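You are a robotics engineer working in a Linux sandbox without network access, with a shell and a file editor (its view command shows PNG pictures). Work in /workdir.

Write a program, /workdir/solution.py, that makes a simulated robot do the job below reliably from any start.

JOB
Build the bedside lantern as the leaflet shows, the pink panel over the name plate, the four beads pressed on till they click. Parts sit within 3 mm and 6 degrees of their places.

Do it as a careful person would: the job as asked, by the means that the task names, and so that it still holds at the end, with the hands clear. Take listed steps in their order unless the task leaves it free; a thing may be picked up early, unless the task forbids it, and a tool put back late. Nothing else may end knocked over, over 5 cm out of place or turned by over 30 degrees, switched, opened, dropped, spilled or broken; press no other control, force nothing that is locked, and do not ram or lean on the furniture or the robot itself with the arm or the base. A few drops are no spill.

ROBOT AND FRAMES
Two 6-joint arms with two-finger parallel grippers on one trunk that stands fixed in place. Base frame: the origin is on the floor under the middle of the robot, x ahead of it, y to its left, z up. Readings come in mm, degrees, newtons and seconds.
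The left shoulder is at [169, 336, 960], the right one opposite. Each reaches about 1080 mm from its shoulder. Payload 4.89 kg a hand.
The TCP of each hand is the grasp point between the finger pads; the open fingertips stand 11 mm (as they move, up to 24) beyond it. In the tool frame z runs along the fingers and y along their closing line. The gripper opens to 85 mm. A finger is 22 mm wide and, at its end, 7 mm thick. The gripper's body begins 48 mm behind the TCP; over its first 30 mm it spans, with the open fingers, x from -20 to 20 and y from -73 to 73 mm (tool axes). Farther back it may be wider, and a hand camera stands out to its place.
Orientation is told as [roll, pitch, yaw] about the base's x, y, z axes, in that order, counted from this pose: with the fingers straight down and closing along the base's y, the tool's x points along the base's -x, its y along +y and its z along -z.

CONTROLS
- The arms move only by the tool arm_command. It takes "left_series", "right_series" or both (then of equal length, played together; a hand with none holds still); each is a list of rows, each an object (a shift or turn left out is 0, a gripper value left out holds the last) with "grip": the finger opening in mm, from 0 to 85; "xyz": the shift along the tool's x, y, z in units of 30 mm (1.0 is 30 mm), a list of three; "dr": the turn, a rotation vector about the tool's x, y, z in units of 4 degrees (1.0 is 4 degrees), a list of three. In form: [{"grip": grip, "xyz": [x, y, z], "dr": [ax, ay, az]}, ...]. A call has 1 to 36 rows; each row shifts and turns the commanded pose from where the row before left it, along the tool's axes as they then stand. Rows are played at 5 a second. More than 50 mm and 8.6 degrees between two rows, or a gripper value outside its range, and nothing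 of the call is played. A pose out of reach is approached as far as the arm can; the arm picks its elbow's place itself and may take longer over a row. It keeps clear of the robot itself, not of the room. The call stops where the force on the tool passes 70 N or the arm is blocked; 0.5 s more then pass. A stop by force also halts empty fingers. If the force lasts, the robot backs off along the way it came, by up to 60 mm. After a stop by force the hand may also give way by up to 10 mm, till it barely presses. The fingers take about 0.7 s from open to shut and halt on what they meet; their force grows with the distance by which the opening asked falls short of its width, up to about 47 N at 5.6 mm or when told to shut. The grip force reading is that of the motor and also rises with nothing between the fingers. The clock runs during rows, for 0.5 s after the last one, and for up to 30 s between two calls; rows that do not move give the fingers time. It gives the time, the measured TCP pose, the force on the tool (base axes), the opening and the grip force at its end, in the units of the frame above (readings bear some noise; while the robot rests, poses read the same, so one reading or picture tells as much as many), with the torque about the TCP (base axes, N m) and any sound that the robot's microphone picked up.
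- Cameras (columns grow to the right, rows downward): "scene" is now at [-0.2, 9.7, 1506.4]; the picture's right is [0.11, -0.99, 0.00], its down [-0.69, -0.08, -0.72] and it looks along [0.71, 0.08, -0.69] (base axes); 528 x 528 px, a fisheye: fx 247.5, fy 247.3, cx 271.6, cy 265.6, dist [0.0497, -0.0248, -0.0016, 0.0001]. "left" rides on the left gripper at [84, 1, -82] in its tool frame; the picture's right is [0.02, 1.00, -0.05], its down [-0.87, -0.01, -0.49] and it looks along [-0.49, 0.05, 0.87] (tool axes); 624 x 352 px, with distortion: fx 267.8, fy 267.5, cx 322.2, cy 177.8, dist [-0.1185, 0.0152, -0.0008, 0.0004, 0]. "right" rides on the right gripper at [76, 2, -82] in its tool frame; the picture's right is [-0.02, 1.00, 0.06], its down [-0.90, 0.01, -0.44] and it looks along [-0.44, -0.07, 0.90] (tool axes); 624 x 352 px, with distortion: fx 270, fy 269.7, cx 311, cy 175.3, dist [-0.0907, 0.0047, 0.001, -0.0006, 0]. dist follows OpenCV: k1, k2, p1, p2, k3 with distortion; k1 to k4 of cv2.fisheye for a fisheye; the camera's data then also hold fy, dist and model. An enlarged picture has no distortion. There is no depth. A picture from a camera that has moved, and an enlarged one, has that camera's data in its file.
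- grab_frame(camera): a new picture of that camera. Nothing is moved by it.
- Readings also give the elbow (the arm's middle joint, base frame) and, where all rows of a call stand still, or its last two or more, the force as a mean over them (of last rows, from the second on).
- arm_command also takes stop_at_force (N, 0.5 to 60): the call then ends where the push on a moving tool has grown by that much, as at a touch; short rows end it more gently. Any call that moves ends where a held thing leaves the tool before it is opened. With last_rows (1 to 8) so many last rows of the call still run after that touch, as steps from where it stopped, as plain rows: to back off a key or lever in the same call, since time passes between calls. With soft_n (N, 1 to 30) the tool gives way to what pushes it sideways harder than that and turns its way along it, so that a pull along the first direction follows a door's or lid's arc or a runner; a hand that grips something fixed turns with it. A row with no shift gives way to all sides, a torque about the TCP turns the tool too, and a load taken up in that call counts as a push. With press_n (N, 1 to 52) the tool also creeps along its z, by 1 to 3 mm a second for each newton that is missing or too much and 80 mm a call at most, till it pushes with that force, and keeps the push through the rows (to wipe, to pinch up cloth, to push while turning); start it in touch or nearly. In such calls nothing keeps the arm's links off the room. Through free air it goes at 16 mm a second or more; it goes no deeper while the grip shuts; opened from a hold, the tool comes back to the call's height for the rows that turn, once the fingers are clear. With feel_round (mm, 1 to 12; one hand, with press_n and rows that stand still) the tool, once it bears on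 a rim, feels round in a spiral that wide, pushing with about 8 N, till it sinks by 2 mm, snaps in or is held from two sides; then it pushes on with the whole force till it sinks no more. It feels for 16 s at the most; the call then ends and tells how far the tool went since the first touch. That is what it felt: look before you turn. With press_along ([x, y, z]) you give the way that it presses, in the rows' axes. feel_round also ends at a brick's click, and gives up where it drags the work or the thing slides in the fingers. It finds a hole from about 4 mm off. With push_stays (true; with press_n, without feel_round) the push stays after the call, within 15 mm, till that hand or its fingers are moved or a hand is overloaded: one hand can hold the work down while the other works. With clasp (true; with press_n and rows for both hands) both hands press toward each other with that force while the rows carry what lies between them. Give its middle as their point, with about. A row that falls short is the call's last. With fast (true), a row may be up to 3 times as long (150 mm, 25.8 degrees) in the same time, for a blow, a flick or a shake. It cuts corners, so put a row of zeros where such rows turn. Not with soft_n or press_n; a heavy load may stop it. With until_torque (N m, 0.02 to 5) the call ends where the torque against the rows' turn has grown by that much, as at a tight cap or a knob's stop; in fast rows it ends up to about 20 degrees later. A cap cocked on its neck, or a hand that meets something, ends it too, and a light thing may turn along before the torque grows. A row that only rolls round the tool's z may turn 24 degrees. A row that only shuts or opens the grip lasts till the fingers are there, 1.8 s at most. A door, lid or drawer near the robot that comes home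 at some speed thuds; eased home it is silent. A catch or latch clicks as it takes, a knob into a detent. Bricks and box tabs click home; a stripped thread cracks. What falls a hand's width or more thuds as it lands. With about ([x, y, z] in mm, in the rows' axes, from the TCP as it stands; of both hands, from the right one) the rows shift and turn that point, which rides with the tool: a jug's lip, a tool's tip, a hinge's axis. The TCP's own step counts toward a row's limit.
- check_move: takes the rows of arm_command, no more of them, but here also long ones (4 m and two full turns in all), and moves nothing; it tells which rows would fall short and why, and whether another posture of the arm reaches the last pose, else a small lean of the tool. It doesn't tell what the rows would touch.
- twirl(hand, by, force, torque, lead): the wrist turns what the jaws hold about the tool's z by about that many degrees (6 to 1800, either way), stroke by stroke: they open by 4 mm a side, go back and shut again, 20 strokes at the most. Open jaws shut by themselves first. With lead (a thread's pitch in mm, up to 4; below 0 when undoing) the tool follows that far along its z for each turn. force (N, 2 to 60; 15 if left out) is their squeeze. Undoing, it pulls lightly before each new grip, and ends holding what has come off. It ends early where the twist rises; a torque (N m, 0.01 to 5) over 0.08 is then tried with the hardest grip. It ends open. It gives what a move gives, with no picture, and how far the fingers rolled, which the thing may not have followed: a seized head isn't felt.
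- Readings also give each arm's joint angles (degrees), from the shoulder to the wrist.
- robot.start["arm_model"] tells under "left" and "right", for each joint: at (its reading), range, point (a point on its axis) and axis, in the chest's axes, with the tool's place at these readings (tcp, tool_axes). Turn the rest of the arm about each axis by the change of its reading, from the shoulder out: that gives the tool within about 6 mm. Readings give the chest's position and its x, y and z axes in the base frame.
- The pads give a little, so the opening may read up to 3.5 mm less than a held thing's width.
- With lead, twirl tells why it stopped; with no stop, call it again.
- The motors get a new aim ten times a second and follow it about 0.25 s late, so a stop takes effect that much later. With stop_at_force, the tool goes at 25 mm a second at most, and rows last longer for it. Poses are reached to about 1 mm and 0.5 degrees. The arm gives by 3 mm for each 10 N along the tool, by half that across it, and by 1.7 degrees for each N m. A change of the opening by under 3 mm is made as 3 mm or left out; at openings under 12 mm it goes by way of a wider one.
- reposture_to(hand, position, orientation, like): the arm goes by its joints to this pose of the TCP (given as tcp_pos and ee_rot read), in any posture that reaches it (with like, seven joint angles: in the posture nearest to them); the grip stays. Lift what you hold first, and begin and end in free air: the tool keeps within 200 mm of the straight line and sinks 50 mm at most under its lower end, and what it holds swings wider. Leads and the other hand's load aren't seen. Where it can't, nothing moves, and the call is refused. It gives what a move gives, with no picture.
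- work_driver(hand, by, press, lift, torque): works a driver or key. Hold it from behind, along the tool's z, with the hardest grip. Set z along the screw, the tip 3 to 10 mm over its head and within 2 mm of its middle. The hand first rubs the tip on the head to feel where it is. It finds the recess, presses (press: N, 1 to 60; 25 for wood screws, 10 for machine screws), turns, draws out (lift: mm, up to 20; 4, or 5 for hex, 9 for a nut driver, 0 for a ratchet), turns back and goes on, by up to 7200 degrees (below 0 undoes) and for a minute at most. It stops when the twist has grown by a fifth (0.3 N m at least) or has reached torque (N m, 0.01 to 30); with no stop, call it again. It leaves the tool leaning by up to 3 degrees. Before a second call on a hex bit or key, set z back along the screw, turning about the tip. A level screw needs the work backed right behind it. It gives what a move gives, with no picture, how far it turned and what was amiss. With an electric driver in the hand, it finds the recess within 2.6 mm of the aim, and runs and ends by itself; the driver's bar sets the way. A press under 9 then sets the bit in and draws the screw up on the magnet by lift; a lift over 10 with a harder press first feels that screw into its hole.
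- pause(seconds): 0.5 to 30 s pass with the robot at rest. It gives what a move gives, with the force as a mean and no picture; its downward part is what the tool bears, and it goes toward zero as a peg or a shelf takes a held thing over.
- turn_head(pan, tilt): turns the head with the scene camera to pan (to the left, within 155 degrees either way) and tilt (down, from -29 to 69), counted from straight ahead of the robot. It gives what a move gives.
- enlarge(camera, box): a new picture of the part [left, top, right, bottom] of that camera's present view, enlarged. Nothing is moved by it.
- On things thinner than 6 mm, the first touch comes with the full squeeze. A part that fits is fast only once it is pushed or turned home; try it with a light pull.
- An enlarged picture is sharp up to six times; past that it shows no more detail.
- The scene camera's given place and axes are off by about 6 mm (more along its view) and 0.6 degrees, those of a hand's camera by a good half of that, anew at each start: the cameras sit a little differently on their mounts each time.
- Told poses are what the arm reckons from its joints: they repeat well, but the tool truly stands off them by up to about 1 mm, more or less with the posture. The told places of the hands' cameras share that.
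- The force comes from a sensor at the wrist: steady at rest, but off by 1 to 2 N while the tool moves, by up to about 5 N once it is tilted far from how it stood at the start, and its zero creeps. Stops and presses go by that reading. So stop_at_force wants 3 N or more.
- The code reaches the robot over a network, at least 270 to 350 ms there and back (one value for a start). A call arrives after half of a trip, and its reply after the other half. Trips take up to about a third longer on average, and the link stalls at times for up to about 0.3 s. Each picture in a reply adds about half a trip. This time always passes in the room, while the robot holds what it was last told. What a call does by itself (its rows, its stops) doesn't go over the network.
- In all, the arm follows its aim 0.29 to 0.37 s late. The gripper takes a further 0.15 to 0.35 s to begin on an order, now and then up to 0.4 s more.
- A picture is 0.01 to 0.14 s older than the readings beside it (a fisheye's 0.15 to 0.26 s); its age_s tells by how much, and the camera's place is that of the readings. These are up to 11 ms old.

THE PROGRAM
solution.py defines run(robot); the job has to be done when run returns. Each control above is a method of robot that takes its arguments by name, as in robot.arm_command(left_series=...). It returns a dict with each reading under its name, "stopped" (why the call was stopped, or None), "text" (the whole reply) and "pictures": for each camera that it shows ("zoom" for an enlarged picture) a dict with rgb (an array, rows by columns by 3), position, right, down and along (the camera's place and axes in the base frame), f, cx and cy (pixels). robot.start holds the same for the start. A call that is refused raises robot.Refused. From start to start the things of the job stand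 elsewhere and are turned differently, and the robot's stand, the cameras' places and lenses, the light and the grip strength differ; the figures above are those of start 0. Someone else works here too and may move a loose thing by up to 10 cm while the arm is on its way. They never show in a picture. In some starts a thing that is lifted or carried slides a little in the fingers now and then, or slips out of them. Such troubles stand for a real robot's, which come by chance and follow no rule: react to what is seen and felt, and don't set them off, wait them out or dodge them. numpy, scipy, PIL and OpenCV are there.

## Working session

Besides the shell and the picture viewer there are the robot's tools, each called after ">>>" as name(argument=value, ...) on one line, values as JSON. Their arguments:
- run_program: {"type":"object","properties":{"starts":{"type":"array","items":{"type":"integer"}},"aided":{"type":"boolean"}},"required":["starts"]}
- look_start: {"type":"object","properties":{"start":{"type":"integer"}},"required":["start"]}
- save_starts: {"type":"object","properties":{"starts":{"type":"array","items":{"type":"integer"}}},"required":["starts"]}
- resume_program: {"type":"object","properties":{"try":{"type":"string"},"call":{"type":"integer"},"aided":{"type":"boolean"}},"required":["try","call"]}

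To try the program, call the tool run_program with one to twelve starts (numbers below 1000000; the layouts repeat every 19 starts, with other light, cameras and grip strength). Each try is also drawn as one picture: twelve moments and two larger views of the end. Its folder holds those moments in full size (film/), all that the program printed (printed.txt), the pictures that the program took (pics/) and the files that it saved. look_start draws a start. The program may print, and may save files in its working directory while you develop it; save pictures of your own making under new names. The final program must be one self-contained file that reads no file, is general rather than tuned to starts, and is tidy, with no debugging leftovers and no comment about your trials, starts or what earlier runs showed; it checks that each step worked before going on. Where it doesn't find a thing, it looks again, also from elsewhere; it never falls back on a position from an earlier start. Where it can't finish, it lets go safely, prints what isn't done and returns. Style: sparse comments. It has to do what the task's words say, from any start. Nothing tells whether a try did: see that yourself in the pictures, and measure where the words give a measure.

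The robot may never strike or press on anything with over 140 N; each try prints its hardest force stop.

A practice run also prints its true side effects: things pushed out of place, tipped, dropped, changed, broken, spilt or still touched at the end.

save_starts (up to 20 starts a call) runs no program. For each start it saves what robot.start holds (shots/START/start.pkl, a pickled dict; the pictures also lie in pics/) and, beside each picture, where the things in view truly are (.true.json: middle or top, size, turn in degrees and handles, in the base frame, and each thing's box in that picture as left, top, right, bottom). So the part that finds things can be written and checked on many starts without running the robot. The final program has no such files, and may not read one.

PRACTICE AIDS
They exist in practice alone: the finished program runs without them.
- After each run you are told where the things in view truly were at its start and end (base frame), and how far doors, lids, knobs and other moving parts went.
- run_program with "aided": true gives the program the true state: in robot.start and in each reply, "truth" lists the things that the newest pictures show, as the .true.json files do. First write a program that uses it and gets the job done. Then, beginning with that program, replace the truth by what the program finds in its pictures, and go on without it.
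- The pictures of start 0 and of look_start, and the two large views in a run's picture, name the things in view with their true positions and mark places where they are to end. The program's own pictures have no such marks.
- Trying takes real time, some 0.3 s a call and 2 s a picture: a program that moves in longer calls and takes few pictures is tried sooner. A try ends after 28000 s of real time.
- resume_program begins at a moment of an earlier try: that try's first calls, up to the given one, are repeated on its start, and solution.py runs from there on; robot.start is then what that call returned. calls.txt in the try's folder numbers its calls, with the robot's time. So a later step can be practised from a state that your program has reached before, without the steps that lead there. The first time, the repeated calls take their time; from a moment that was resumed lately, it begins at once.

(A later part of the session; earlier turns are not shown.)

>>> run_program(starts=[115,132,135,136,137,138,140,141], aided=true)

```text
start 115: the program ran to its end; ended at 1252 s after 447 calls; force stops 0; side effects: none; picture: runs/030_start115/film.png
truly, at the start (base frame, mm): lantern base middle [646.0, 92.0, 751.0], turned 146.0 degrees; battery candle middle [588.0, 239.0, 772.0], turned 36.0 degrees; corner post middle [697.0, 419.0, 819.0], turned 95.0 degrees; corner post middle [701.0, 366.0, 819.0], turned -88.0 degrees; corner post middle [706.0, 312.0, 819.0], turned 95.0 degrees; corner post middle [711.0, 259.0, 819.0], turned -174.0 degrees; yellow lantern panel middle [705.0, -127.0, 796.0], turned -66.0 degrees; pink lantern panel middle [733.0, -235.0, 798.0], turned -69.0 degrees; green lantern panel middle [780.0,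 -218.0, 798.0], turned -69.0 degrees; blue lantern panel middle [741.0, -115.0, 798.0], turned -69.0 degrees; lantern roof middle [610.0, -232.0, 754.0], turned 105.0 degrees; roof bead middle [539.0, 391.0, 747.0], turned -31.0 degrees; roof bead middle [652.0, 320.0, 747.0], turned -118.0 degrees; roof bead middle [518.0, 253.0, 747.0], turned -147.0 degrees; roof bead middle [489.0, 402.0, 747.0], turned -168.0 degrees; lantern post tray middle [616.0, 331.0, 747.0], turned -85.0 degrees
truly, at the end (base frame, mm): lantern base middle [643.0, 94.0, 751.0], turned 149.0 degrees; battery candle middle [642.0, 94.0, 797.0], turned 18.0 degrees; corner post middle [575.0, 76.0, 822.0], turned -121.0 degrees; corner post middle [660.0, 26.0, 822.0], turned 149.0 degrees; corner post middle [710.0, 111.0, 822.0], turned 149.0 degrees; corner post middle [625.0, 161.0, 822.0], turned -121.0 degrees; yellow lantern panel middle [600.0, 118.0, 821.0], turned 60.0 degrees; pink lantern panel middle [668.0, 137.0, 821.0], turned 150.0 degrees; green lantern panel middle [618.0, 52.0, 821.0], turned -30.0 degrees; blue lantern panel middle [686.0, 69.0, 821.0], turned -121.0 degrees; lantern roof middle [609.0, -232.0, 754.0], turned 105.0 degrees; roof bead middle [538.0, 390.0, 747.0], turned -31.0 degrees; roof bead middle [651.0, 320.0, 747.0], turned -118.0 degrees; roof bead middle [517.0, 253.0, 747.0], turned -147.0 degrees; roof bead middle [489.0, 401.0, 747.0], turned -168.0 degrees

















































































































































































































































































































































































































































































































































































































































































































































































































































































































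

















































































































































































































































































































































































































































































































































































































































































































































































































































































































































































































































































































































































































































































































































































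163 SLIPPED green [ 729.1 -145.2 1029.8]; 204 SLIPPED blue [ 698.4   56.8 1010. ]; 219 DRAG [22.43 66.31  0.  ] right cost 2 0; 232 TIP UP right cost 74 24; 341 SLIPPED yellow [ 584.6   31.5 1065.5]; 389 SLIPPED pink [ 679.3  104.1 1032.1]; 403 TIP UP right cost 74 20; 447 END [] cpu 253

start 132: the program ran to its end; ended at 1267 s after 461 calls; force stops 0; side effects: none; picture: runs/030_start132/film.png
truly, at the start (base frame, mm): lantern base middle [656.0, 136.0, 766.0], turned -36.0 degrees; battery candle middle [658.0, -161.0, 787.0], turned 154.0 degrees; corner post middle [612.0, -216.0, 834.0], turned -80.0 degrees; corner post middle [603.0, -162.0, 834.0], turned -80.0 degrees; corner post middle [594.0, -109.0, 834.0], turned -80.0 degrees; corner post middle [584.0, -55.0, 834.0], turned -80.0 degrees; yellow lantern panel middle [495.0, 324.0, 813.0], turned 106.0 degrees; pink lantern panel middle [447.0, 310.0, 813.0], turned 106.0 degrees; blue lantern panel middle [417.0, 417.0, 813.0], turned 106.0 degrees; green lantern panel middle [465.0, 431.0, 813.0], turned 106.0 degrees; lantern roof middle [580.0, 405.0, 769.0], turned -79.0 degrees; roof bead middle [773.0, -161.0, 762.0], turned -155.0 degrees; roof bead middle [757.0, -37.0, 762.0], turned -25.0 degrees; roof bead middle [689.0, -210.0, 762.0], turned 40.0 degrees; roof bead middle [715.0, -82.0, 762.0], turned 127.0 degrees; lantern panel tray middle [537.0, 393.0, 760.0], turned 106.0 degrees
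truly, at the end (base frame, mm): lantern base middle [656.0, 136.0, 766.0], turned -36.0 degrees; battery candle middle [656.0, 137.0, 812.0], turned -33.0 degrees; corner post middle [646.0, 206.0, 838.0], turned 144.0 degrees; corner post middle [586.0, 125.0, 838.0], turned -36.0 degrees; corner post middle [667.0, 65.0, 838.0], turned -126.0 degrees; corner post middle [727.0, 146.0, 838.0], turned -36.0 degrees; yellow lantern panel middle [697.0, 106.0, 837.0], turned 53.0 degrees; pink lantern panel middle [626.0, 95.0, 837.0], turned 143.0 degrees; blue lantern panel middle [687.0, 176.0, 837.0], turned 143.0 degrees; green lantern panel middle [616.0, 165.0, 837.0], turned -126.0 degrees; lantern roof middle [576.0, 421.0, 769.0], turned -79.0 degrees; roof bead middle [773.0, -161.0, 762.0], turned -155.0 degrees; roof bead middle [757.0, -37.0, 762.0], turned -25.0 degrees; roof bead middle [689.0, -210.0, 762.0], turned 40.0 degrees; roof bead middle [715.0, -82.0, 762.0], turned 127.0 degrees; lantern panel tray middle [530.0, 416.0, 760.0], turned 105.0 degrees

























































































































































































































































































































































































































































































































































































































































































































































































































































































































































































































































































































































































































































































































































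










































































































































































































































































































































































































































































































































































































































































































































































































































































































169 SLIPPED blue [ 542.7  315.6 1047.4]; 182 TIP UP left cost 121 51; 252 SETBACK green it isn't where it was seen; 261 SLIPPED green [ 602.6  173.2 1026.8]; 274 TIP UP right cost 93 31; 336 SLIPPED yellow [ 621.4  188.9 1052.3]; 405 SLIPPED pink [ 568.7  157.5 1046. ]; 418 TIP UP right cost 115 31; 461 END [] cpu 171

start 135: the program ran to its end; ended at 1143 s after 427 calls; force stops 0; side effects: none; picture: runs/030_start135/film.png
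truly, at the start (base frame, mm): lantern base middle [695.0, 192.0, 752.0], turned -35.0 degrees; battery candle middle [539.0, 548.0, 772.0], turned -144.0 degrees; corner post middle [662.0, 603.0, 817.0], turned 111.0 degrees; corner post middle [680.0, 555.0, 817.0], turned -71.0 degrees; corner post middle [699.0, 507.0, 817.0], turned 111.0 degrees; corner post middle [717.0, 458.0, 817.0], turned 110.0 degrees; yellow lantern panel middle [729.0, -2.0, 797.0], turned -80.0 degrees; pink lantern panel middle [775.0, 6.0, 797.0], turned -80.0 degrees; blue lantern panel middle [794.0, -97.0, 797.0], turned -80.0 degrees; green lantern panel middle [748.0, -105.0, 797.0], turned -80.0 degrees; lantern roof middle [639.0, -66.0, 755.0], turned 104.0 degrees; roof bead middle [644.0, 443.0, 749.0], turned 177.0 degrees; roof bead middle [615.0, 589.0, 749.0], turned 143.0 degrees; roof bead middle [557.0, 371.0, 749.0], turned 27.0 degrees; roof bead middle [551.0, 454.0, 749.0], turned 69.0 degrees; lantern panel tray middle [684.0, -64.0, 747.0], turned -80.0 degrees
truly, at the end (base frame, mm): lantern base middle [627.0, 155.0, 752.0], turned -31.0 degrees; battery candle middle [627.0, 155.0, 796.0], turned 111.0 degrees; corner post middle [692.0, 171.0, 820.0], turned -30.0 degrees; corner post middle [611.0, 221.0, 820.0], turned -121.0 degrees; corner post middle [562.0, 139.0, 820.0], turned 59.0 degrees; corner post middle [643.0, 90.0, 820.0], turned 59.0 degrees; yellow lantern panel middle [668.0, 130.0, 819.0], turned -121.0 degrees; pink lantern panel middle [602.0, 115.0, 819.0], turned -31.0 degrees; blue lantern panel middle [651.0, 196.0, 819.0], turned -31.0 degrees; green lantern panel middle [586.0, 180.0, 819.0], turned -121.0 degrees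; lantern roof middle [639.0, -66.0, 755.0], turned 104.0 degrees; roof bead middle [644.0, 443.0, 749.0], turned 177.0 degrees; roof bead middle [615.0, 589.0, 749.0], turned 143.0 degrees; roof bead middle [557.0, 371.0, 749.0], turned 27.0 degrees; roof bead middle [550.0, 454.0, 749.0], turned 69.0 degrees; lantern post tray middle [611.0, 500.0, 748.0], turned -69.0 degrees


































































































































































































































































































































































































































































































































































































































































































































































































































































































































































































































































































































































































































































































































































































































































































































































































































































































































































































































































































































































































































































































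






















































































































































































































































166 SLIPPED blue [ 707.2   77.2 1030.1]; 196 RETRY blue 18.5; 248 SLIPPED green [ 574.3  184.9 1001.6]; 263 TIP UP left cost 71 24; 331 SLIPPED yellow [ 693.6   80.5 1030. ]; 393 SLIPPED pink [ 595.5  103.2 1000.4]; 427 END [] cpu 125

start 136: the program ran to its end; ended at 1202 s after 466 calls; force stops 0; side effects: none; picture: runs/030_start136/film.png
truly, at the start (base frame, mm): lantern base middle [564.0, 142.0, 758.0], turned 120.0 degrees; battery candle middle [410.0, 440.0, 779.0], turned -14.0 degrees; corner post middle [613.0, 483.0, 827.0], turned 86.0 degrees; corner post middle [609.0, 428.0, 827.0], turned 86.0 degrees; corner post middle [606.0, 373.0, 827.0], turned 86.0 degrees; corner post middle [602.0, 318.0, 827.0], turned 86.0 degrees; yellow lantern panel middle [666.0, -29.0, 806.0], turned -78.0 degrees; pink lantern panel middle [690.0, -139.0, 806.0], turned -78.0 degrees; green lantern panel middle [740.0, -128.0, 806.0], turned -78.0 degrees; blue lantern panel middle [716.0, -18.0, 806.0], turned -78.0 degrees; lantern roof middle [571.0, -113.0, 761.0], turned -92.0 degrees; roof bead middle [518.0, 447.0, 754.0], turned 5.0 degrees; roof bead middle [467.0, 364.0, 754.0], turned 2.0 degrees; roof bead middle [423.0, 328.0, 754.0], turned 60.0 degrees; roof bead middle [567.0, 315.0, 754.0], turned 150.0 degrees; lantern panel tray middle [620.0, -96.0, 752.0], turned -78.0 degrees
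truly, at the end (base frame, mm): lantern base middle [564.0, 143.0, 758.0], turned 119.0 degrees; battery candle middle [564.0, 142.0, 804.0], turned -28.0 degrees; corner post middle [544.0, 73.0, 830.0], turned 30.0 degrees; corner post middle [494.0, 162.0, 830.0], turned -151.0 degrees; corner post middle [633.0, 123.0, 830.0], turned -60.0 degrees; corner post middle [583.0, 212.0, 830.0], turned 119.0 degrees; yellow lantern panel middle [539.0, 187.0, 829.0], turned -150.0 degrees; pink lantern panel middle [608.0, 169.0, 829.0], turned 119.0 degrees; green lantern panel middle [518.0, 118.0, 829.0], turned -61.0 degrees; blue lantern panel middle [588.0, 98.0, 829.0], turned -150.0 degrees; lantern roof middle [543.0, -125.0, 761.0], turned -75.0 degrees; roof bead middle [518.0, 447.0, 754.0], turned 5.0 degrees; roof bead middle [467.0, 364.0, 754.0], turned 2.0 degrees; roof bead middle [423.0, 328.0, 754.0], turned 60.0 degrees; roof bead middle [567.0, 315.0, 754.0], turned 150.0 degrees; lantern post tray middle [517.0, 406.0, 753.0], turned -94.0 degrees































































































































































































































































































































































































































































































































































































































































































































































































































































































































































































































































































































































































































































































































































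









































































































































































































































































































































































































































































































































































































































































































































































































































































































































164 SLIPPED green [ 728.9 -119.3 1039.4]; 206 SLIPPED blue [ 594.1   85.7 1022.4]; 290 SLIPPED yellow [ 576.7  128.1 1057.9]; 363 SLIPPED pink [ 676.3 -102.1 1038.3]; 376 TIP UP right cost 97 12; 407 SETBACK pink the grip missed; 424 SETBACK pink the grip missed; 466 END [] cpu 165

start 137: the program ran to its end; ended at 1215 s after 473 calls; force stops 0; side effects: none; picture: runs/030_start137/film.png
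truly, at the start (base frame, mm): lantern base middle [728.0, -44.0, 751.0], turned -109.0 degrees; battery candle middle [583.0, -212.0, 770.0], turned 85.0 degrees; corner post middle [725.0, -241.0, 815.0], turned 83.0 degrees; corner post middle [718.0, -291.0, 815.0], turned 83.0 degrees; corner post middle [711.0, -342.0, 815.0], turned -94.0 degrees; corner post middle [705.0, -392.0, 815.0], turned 83.0 degrees; yellow lantern panel middle [780.0, 157.0, 795.0], turned -95.0 degrees; pink lantern panel middle [743.0, 265.0, 795.0], turned -95.0 degrees; green lantern panel middle [733.0, 162.0, 795.0], turned -95.0 degrees; blue lantern panel middle [790.0, 261.0, 795.0], turned -95.0 degrees; lantern roof middle [644.0, 231.0, 754.0], turned 95.0 degrees; roof bead middle [653.0, -268.0, 747.0], turned 153.0 degrees; roof bead middle [581.0, -306.0, 747.0], turned 73.0 degrees; roof bead middle [677.0, -329.0, 747.0], turned 27.0 degrees; lantern post tray middle [632.0, -306.0, 746.0], turned -97.0 degrees; lantern panel tray middle [684.0, 218.0, 746.0], turned -95.0 degrees
truly, at the end (base frame, mm): lantern base middle [728.0, -44.0, 751.0], turned -109.0 degrees; battery candle middle [728.0, -44.0, 794.0], turned 81.0 degrees; corner post middle [668.0, -73.0, 818.0], turned -19.0 degrees; corner post middle [698.0, 16.0, 818.0], turned 71.0 degrees; corner post middle [788.0, -14.0, 818.0], turned -18.0 degrees; corner post middle [757.0, -104.0, 818.0], turned 161.0 degrees; yellow lantern panel middle [712.0, -89.0, 817.0], turned -19.0 degrees; pink lantern panel middle [683.0, -28.0, 817.0], turned -109.0 degrees; green lantern panel middle [773.0, -60.0, 817.0], turned 71.0 degrees; blue lantern panel middle [743.0, 0.0, 817.0], turned 161.0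 degrees; lantern roof middle [645.0, 231.0, 754.0], turned 95.0 degrees; roof bead middle [653.0, -268.0, 747.0], turned 153.0 degrees; roof bead middle [582.0, -307.0, 747.0], turned 73.0 degrees; roof bead middle [513.0, -360.0, 747.0], turned -112.0 degrees; roof bead middle [677.0, -329.0, 747.0], turned 27.0 degrees




























































































































































































































































































































































































































































































































































































































































































































































































































































































































































































































































































































































































































































































































































































































































































































































































































































































































































































































































































































































































































































































































































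















































































































































69 CAUGHT candle 5.1; 162 SLIPPED green [784.9 -65.3 996.5]; 260 SLIPPED blue [ 770.6  165.7 1026.5]; 327 SETBACK yellow it isn't where it was seen; 338 SLIPPED yellow [ 717.8  -76.6 1028. ]; 352 TIP UP left cost 69 24; 420 SLIPPED pink [ 709.1  145.3 1028.2]; 473 END [] cpu 145

start 138: the program ran to its end; ended at 1019 s after 386 calls; force stops 0; side effects: none; picture: runs/030_start138/film.png
truly, at the start (base frame, mm): lantern base middle [781.0, -67.0, 755.0], turned 100.0 degrees; battery candle middle [532.0, -334.0, 774.0], turned 153.0 degrees; corner post middle [714.0, -239.0, 816.0], turned 86.0 degrees; corner post middle [710.0, -287.0, 816.0], turned 86.0 degrees; corner post middle [707.0, -336.0, 816.0], turned -4.0 degrees; corner post middle [703.0, -384.0, 816.0], turned -3.0 degrees; yellow lantern panel middle [767.0, 142.0, 797.0], turned -96.0 degrees; pink lantern panel middle [777.0, 240.0, 797.0], turned -96.0 degrees; blue lantern panel middle [822.0, 236.0, 797.0], turned -96.0 degrees; green lantern panel middle [812.0, 137.0, 797.0], turned -96.0 degrees; lantern roof middle [686.0, 205.0, 758.0], turned 82.0 degrees; roof bead middle [661.0, -261.0, 751.0], turned -35.0 degrees; roof bead middle [674.0, -231.0, 751.0], turned -28.0 degrees; roof bead middle [569.0, -260.0, 751.0], turned 175.0 degrees; roof bead middle [651.0, -348.0, 751.0], turned 161.0 degrees; lantern post tray middle [629.0, -306.0, 751.0], turned -94.0 degrees
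truly, at the end (base frame, mm): lantern base middle [720.0, -39.0, 755.0], turned 100.0 degrees; battery candle middle [720.0, -39.0, 796.0], turned 178.0 degrees; corner post middle [756.0, 14.0, 819.0], turned 100.0 degrees; corner post middle [772.0, -75.0, 819.0], turned 11.0 degrees; corner post middle [683.0, -91.0, 819.0], turned 10.0 degrees; corner post middle [667.0, -2.0, 819.0], turned -169.0 degrees; yellow lantern panel middle [711.0, 6.0, 818.0], turned 10.0 degrees; pink lantern panel middle [764.0, -30.0, 818.0], turned 100.0 degrees; blue lantern panel middle [676.0, -47.0, 818.0], turned 100.0 degrees; green lantern panel middle [727.0, -84.0, 818.0], turned 10.0 degrees; lantern roof middle [686.0, 205.0, 758.0], turned 82.0 degrees; roof bead middle [661.0, -261.0, 751.0], turned -35.0 degrees; roof bead middle [674.0, -231.0, 751.0], turned -28.0 degrees; roof bead middle [569.0, -260.0, 751.0], turned 175.0 degrees; roof bead middle [651.0, -348.0, 751.0], turned 161.0 degrees; pink pyjama shorts middle [635.0, -633.0, 772.0], its own corners (two of the hem, then the upper outer ends) [[618.0, -677.0, 740.0], [747.0, -686.0, 740.0], [761.0, -582.0, 745.0], [618.0, -536.0, 741.0]], the middle of its top edge [712.0, -623.0, 740.0], 18% lying open


















































































































































































































































































































































































































































































































































































































































































































































































































































































































































































































































































































































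
































































































































































































































































































































































































































































































































































































































































































































































































































































































































































































































































































































































































































171 SLIPPED blue [663.5 -49.6 990.8]; 185 TIP UP right cost 75 34; 255 SLIPPED green [ 801.8  120.5 1008.4]; 297 SLIPPED yellow [711.6  17.1 990.4]; 337 SLIPPED pink [ 775.4   49.4 1007.5]; 386 END [] cpu 109

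start 140: the program ran to its end; ended at 1826 s after 618 calls; force stops 0; side effects: ln yellow on the floor; ln pink on the floor; ln blue on the floor; picture: runs/030_start140/film.png
truly, at the start (base frame, mm): lantern base middle [600.0, -84.0, 753.0], turned 13.0 degrees; battery candle middle [626.0, -374.0, 774.0], turned -14.0 degrees; corner post middle [496.0, -431.0, 824.0], turned -97.0 degrees; corner post middle [502.0, -375.0, 824.0], turned -97.0 degrees; corner post middle [509.0, -319.0, 824.0], turned -97.0 degrees; corner post middle [515.0, -263.0, 824.0], turned -97.0 degrees; yellow lantern panel middle [543.0, 183.0, 802.0], turned 80.0 degrees; pink lantern panel middle [563.0, 295.0, 802.0], turned 80.0 degrees; blue lantern panel middle [492.0, 192.0, 802.0], turned 80.0 degrees; green lantern panel middle [512.0, 305.0, 802.0], turned 80.0 degrees; lantern roof middle [668.0, 219.0, 756.0], turned 163.0 degrees; roof bead middle [643.0, -287.0, 749.0], turned 130.0 degrees; roof bead middle [554.0, -311.0, 749.0], turned 100.0 degrees; roof bead middle [709.0, -269.0, 749.0], turned -60.0 degrees; roof bead middle [680.0, -385.0, 749.0], turned 157.0 degrees; lantern post tray middle [597.0, -358.0, 748.0], turned 83.0 degrees
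truly, at the end (base frame, mm): lantern base middle [604.0, -11.0, 753.0], turned 15.0 degrees; battery candle middle [604.0, -11.0, 800.0], turned 16.0 degrees; corner post middle [641.0, 53.0, 827.0], turned 15.0 degrees; corner post middle [541.0, 26.0, 827.0], turned 106.0 degrees; corner post middle [567.0, -74.0, 827.0], turned 105.0 degrees; corner post middle [668.0, -48.0, 827.0], turned -75.0 degrees; yellow lantern panel middle [299.0, 172.0, -4.0], turned 97.0 degrees; pink lantern panel middle [271.0, 349.0, -4.0], turned 158.0 degrees; blue lantern panel middle [26.0, 874.0, -4.0], turned -148.0 degrees; green lantern panel middle [554.0, -24.0, 826.0], turned -76.0 degrees; lantern roof middle [668.0, 219.0, 756.0], turned 163.0 degrees; roof bead middle [643.0, -287.0, 749.0], turned 130.0 degrees; roof bead middle [554.0, -311.0, 749.0], turned 100.0 degrees; roof bead middle [708.0, -269.0, 749.0], turned -60.0 degrees; roof bead middle [680.0, -385.0, 749.0], turned 157.0 degrees; pink pyjama shorts middle [572.0, -618.0, 768.0], its own corners (two of the hem, then the upper outer ends) [[558.0, -662.0, 736.0], [687.0, -665.0, 736.0], [696.0, -561.0, 740.0], [550.0, -522.0, 737.0]], the middle of its top edge [649.0, -604.0, 736.0], 18% lying open



















































































































































































































































































































































































































































































































































































































































































































































































































































































































































































































































































































































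































































































































































































































































































































































































































































































































































































































































































































































































































29 SETBACK the base isn't where it was seen; 188 SLIPPED blue [ 574.1   70.3 1055.9]; 246 SETBACK blue it can't be found; 298 SETBACK blue it can't be found; 298 GAVE UP blue: it can't be found; 308 SLIPPED green [ 539.6  -27.6 1024.9]; 321 TIP UP right cost 70 24; 387 SLIPPED yellow [ 546.   182.  1057.2]; 439 SETBACK yellow it can't be found; 491 SETBACK yellow it can't be found; 491 GAVE UP yellow: it can't be found; 501 SLIPPED pink [ 566.5  295.7 1056.7]; 559 SETBACK pink it can't be found; 617 SETBACK pink it can't be found; 617 GAVE UP pink: it can't be found; 618 END [] cpu 398

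start 141: the program ran to its end; ended at 1223 s after 463 calls; force stops 0; side effects: none; picture: runs/030_start141/film.png
truly, at the start (base frame, mm): lantern base middle [744.0, -17.0, 749.0], turned 72.0 degrees; battery candle middle [611.0, 300.0, 767.0], turned -153.0 degrees; corner post middle [708.0, 306.0, 810.0], turned 74.0 degrees; corner post middle [695.0, 259.0, 810.0], turned 75.0 degrees; corner post middle [682.0, 212.0, 810.0], turned 75.0 degrees; corner post middle [669.0, 164.0, 810.0], turned 75.0 degrees; yellow lantern panel middle [749.0, -199.0, 791.0], turned -90.0 degrees; pink lantern panel middle [704.0, -299.0, 791.0], turned -90.0 degrees; blue lantern panel middle [704.0, -199.0, 791.0], turned -90.0 degrees; green lantern panel middle [749.0, -299.0, 791.0], turned -90.0 degrees; lantern roof middle [618.0, -247.0, 751.0], turned -91.0 degrees; roof bead middle [622.0, 159.0, 745.0], turned -180.0 degrees; roof bead middle [641.0, 213.0, 745.0], turned -5.0 degrees; roof bead middle [661.0, 248.0, 745.0], turned 65.0 degrees; roof bead middle [534.0, 323.0, 745.0], turned -66.0 degrees; lantern post tray middle [611.0, 256.0, 744.0], turned -105.0 degrees
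truly, at the end (base frame, mm): lantern base middle [761.0, 11.0, 749.0], turned 63.0 degrees; battery candle middle [761.0, 11.0, 790.0], turned 180.0 degrees; corner post middle [700.0, -8.0, 813.0], turned -27.0 degrees; corner post middle [741.0, 72.0, 813.0], turned 63.0 degrees; corner post middle [780.0, -50.0, 813.0], turned -116.0 degrees; corner post middle [821.0, 31.0, 813.0], turned 153.0 degrees; yellow lantern panel middle [781.0, 52.0, 812.0], turned 153.0 degrees; pink lantern panel middle [800.0, -9.0, 812.0], turned -117.0 degrees; blue lantern panel middle [720.0, 32.0, 812.0], turned 62.0 degrees; green lantern panel middle [739.0, -29.0, 812.0], turned 153.0 degrees; lantern roof middle [617.0, -248.0, 751.0], turned -91.0 degrees; roof bead middle [622.0, 159.0, 745.0], turned -180.0 degrees; roof bead middle [642.0, 213.0, 745.0], turned -5.0 degrees; roof bead middle [662.0, 248.0, 745.0], turned 65.0 degrees; roof bead middle [535.0, 322.0, 745.0], turned -65.0 degrees










































































































































































































































































































































































































































































































































































































































































































































































































































































































































































































































































































































































































































































































































































































































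






































































































































































































































































































































































































































































































































































































































































































































































































162 SLIPPED blue [ 692.2   -0.6 1020.4]; 232 SLIPPED green [728.4 -70.5 986.3]; 260 LANTERN LOST; 282 SLIPPED yellow [ 769.7   -9.1 1001.6]; 302 SETBACK yellow the fingers met something; 361 SLIPPED pink [ 735.  -209.3 1021.4]; 374 TIP UP right cost 76 39; 406 SETBACK pink the grip missed; 415 TIP UP right cost 85 51; 463 END [] cpu 151
```

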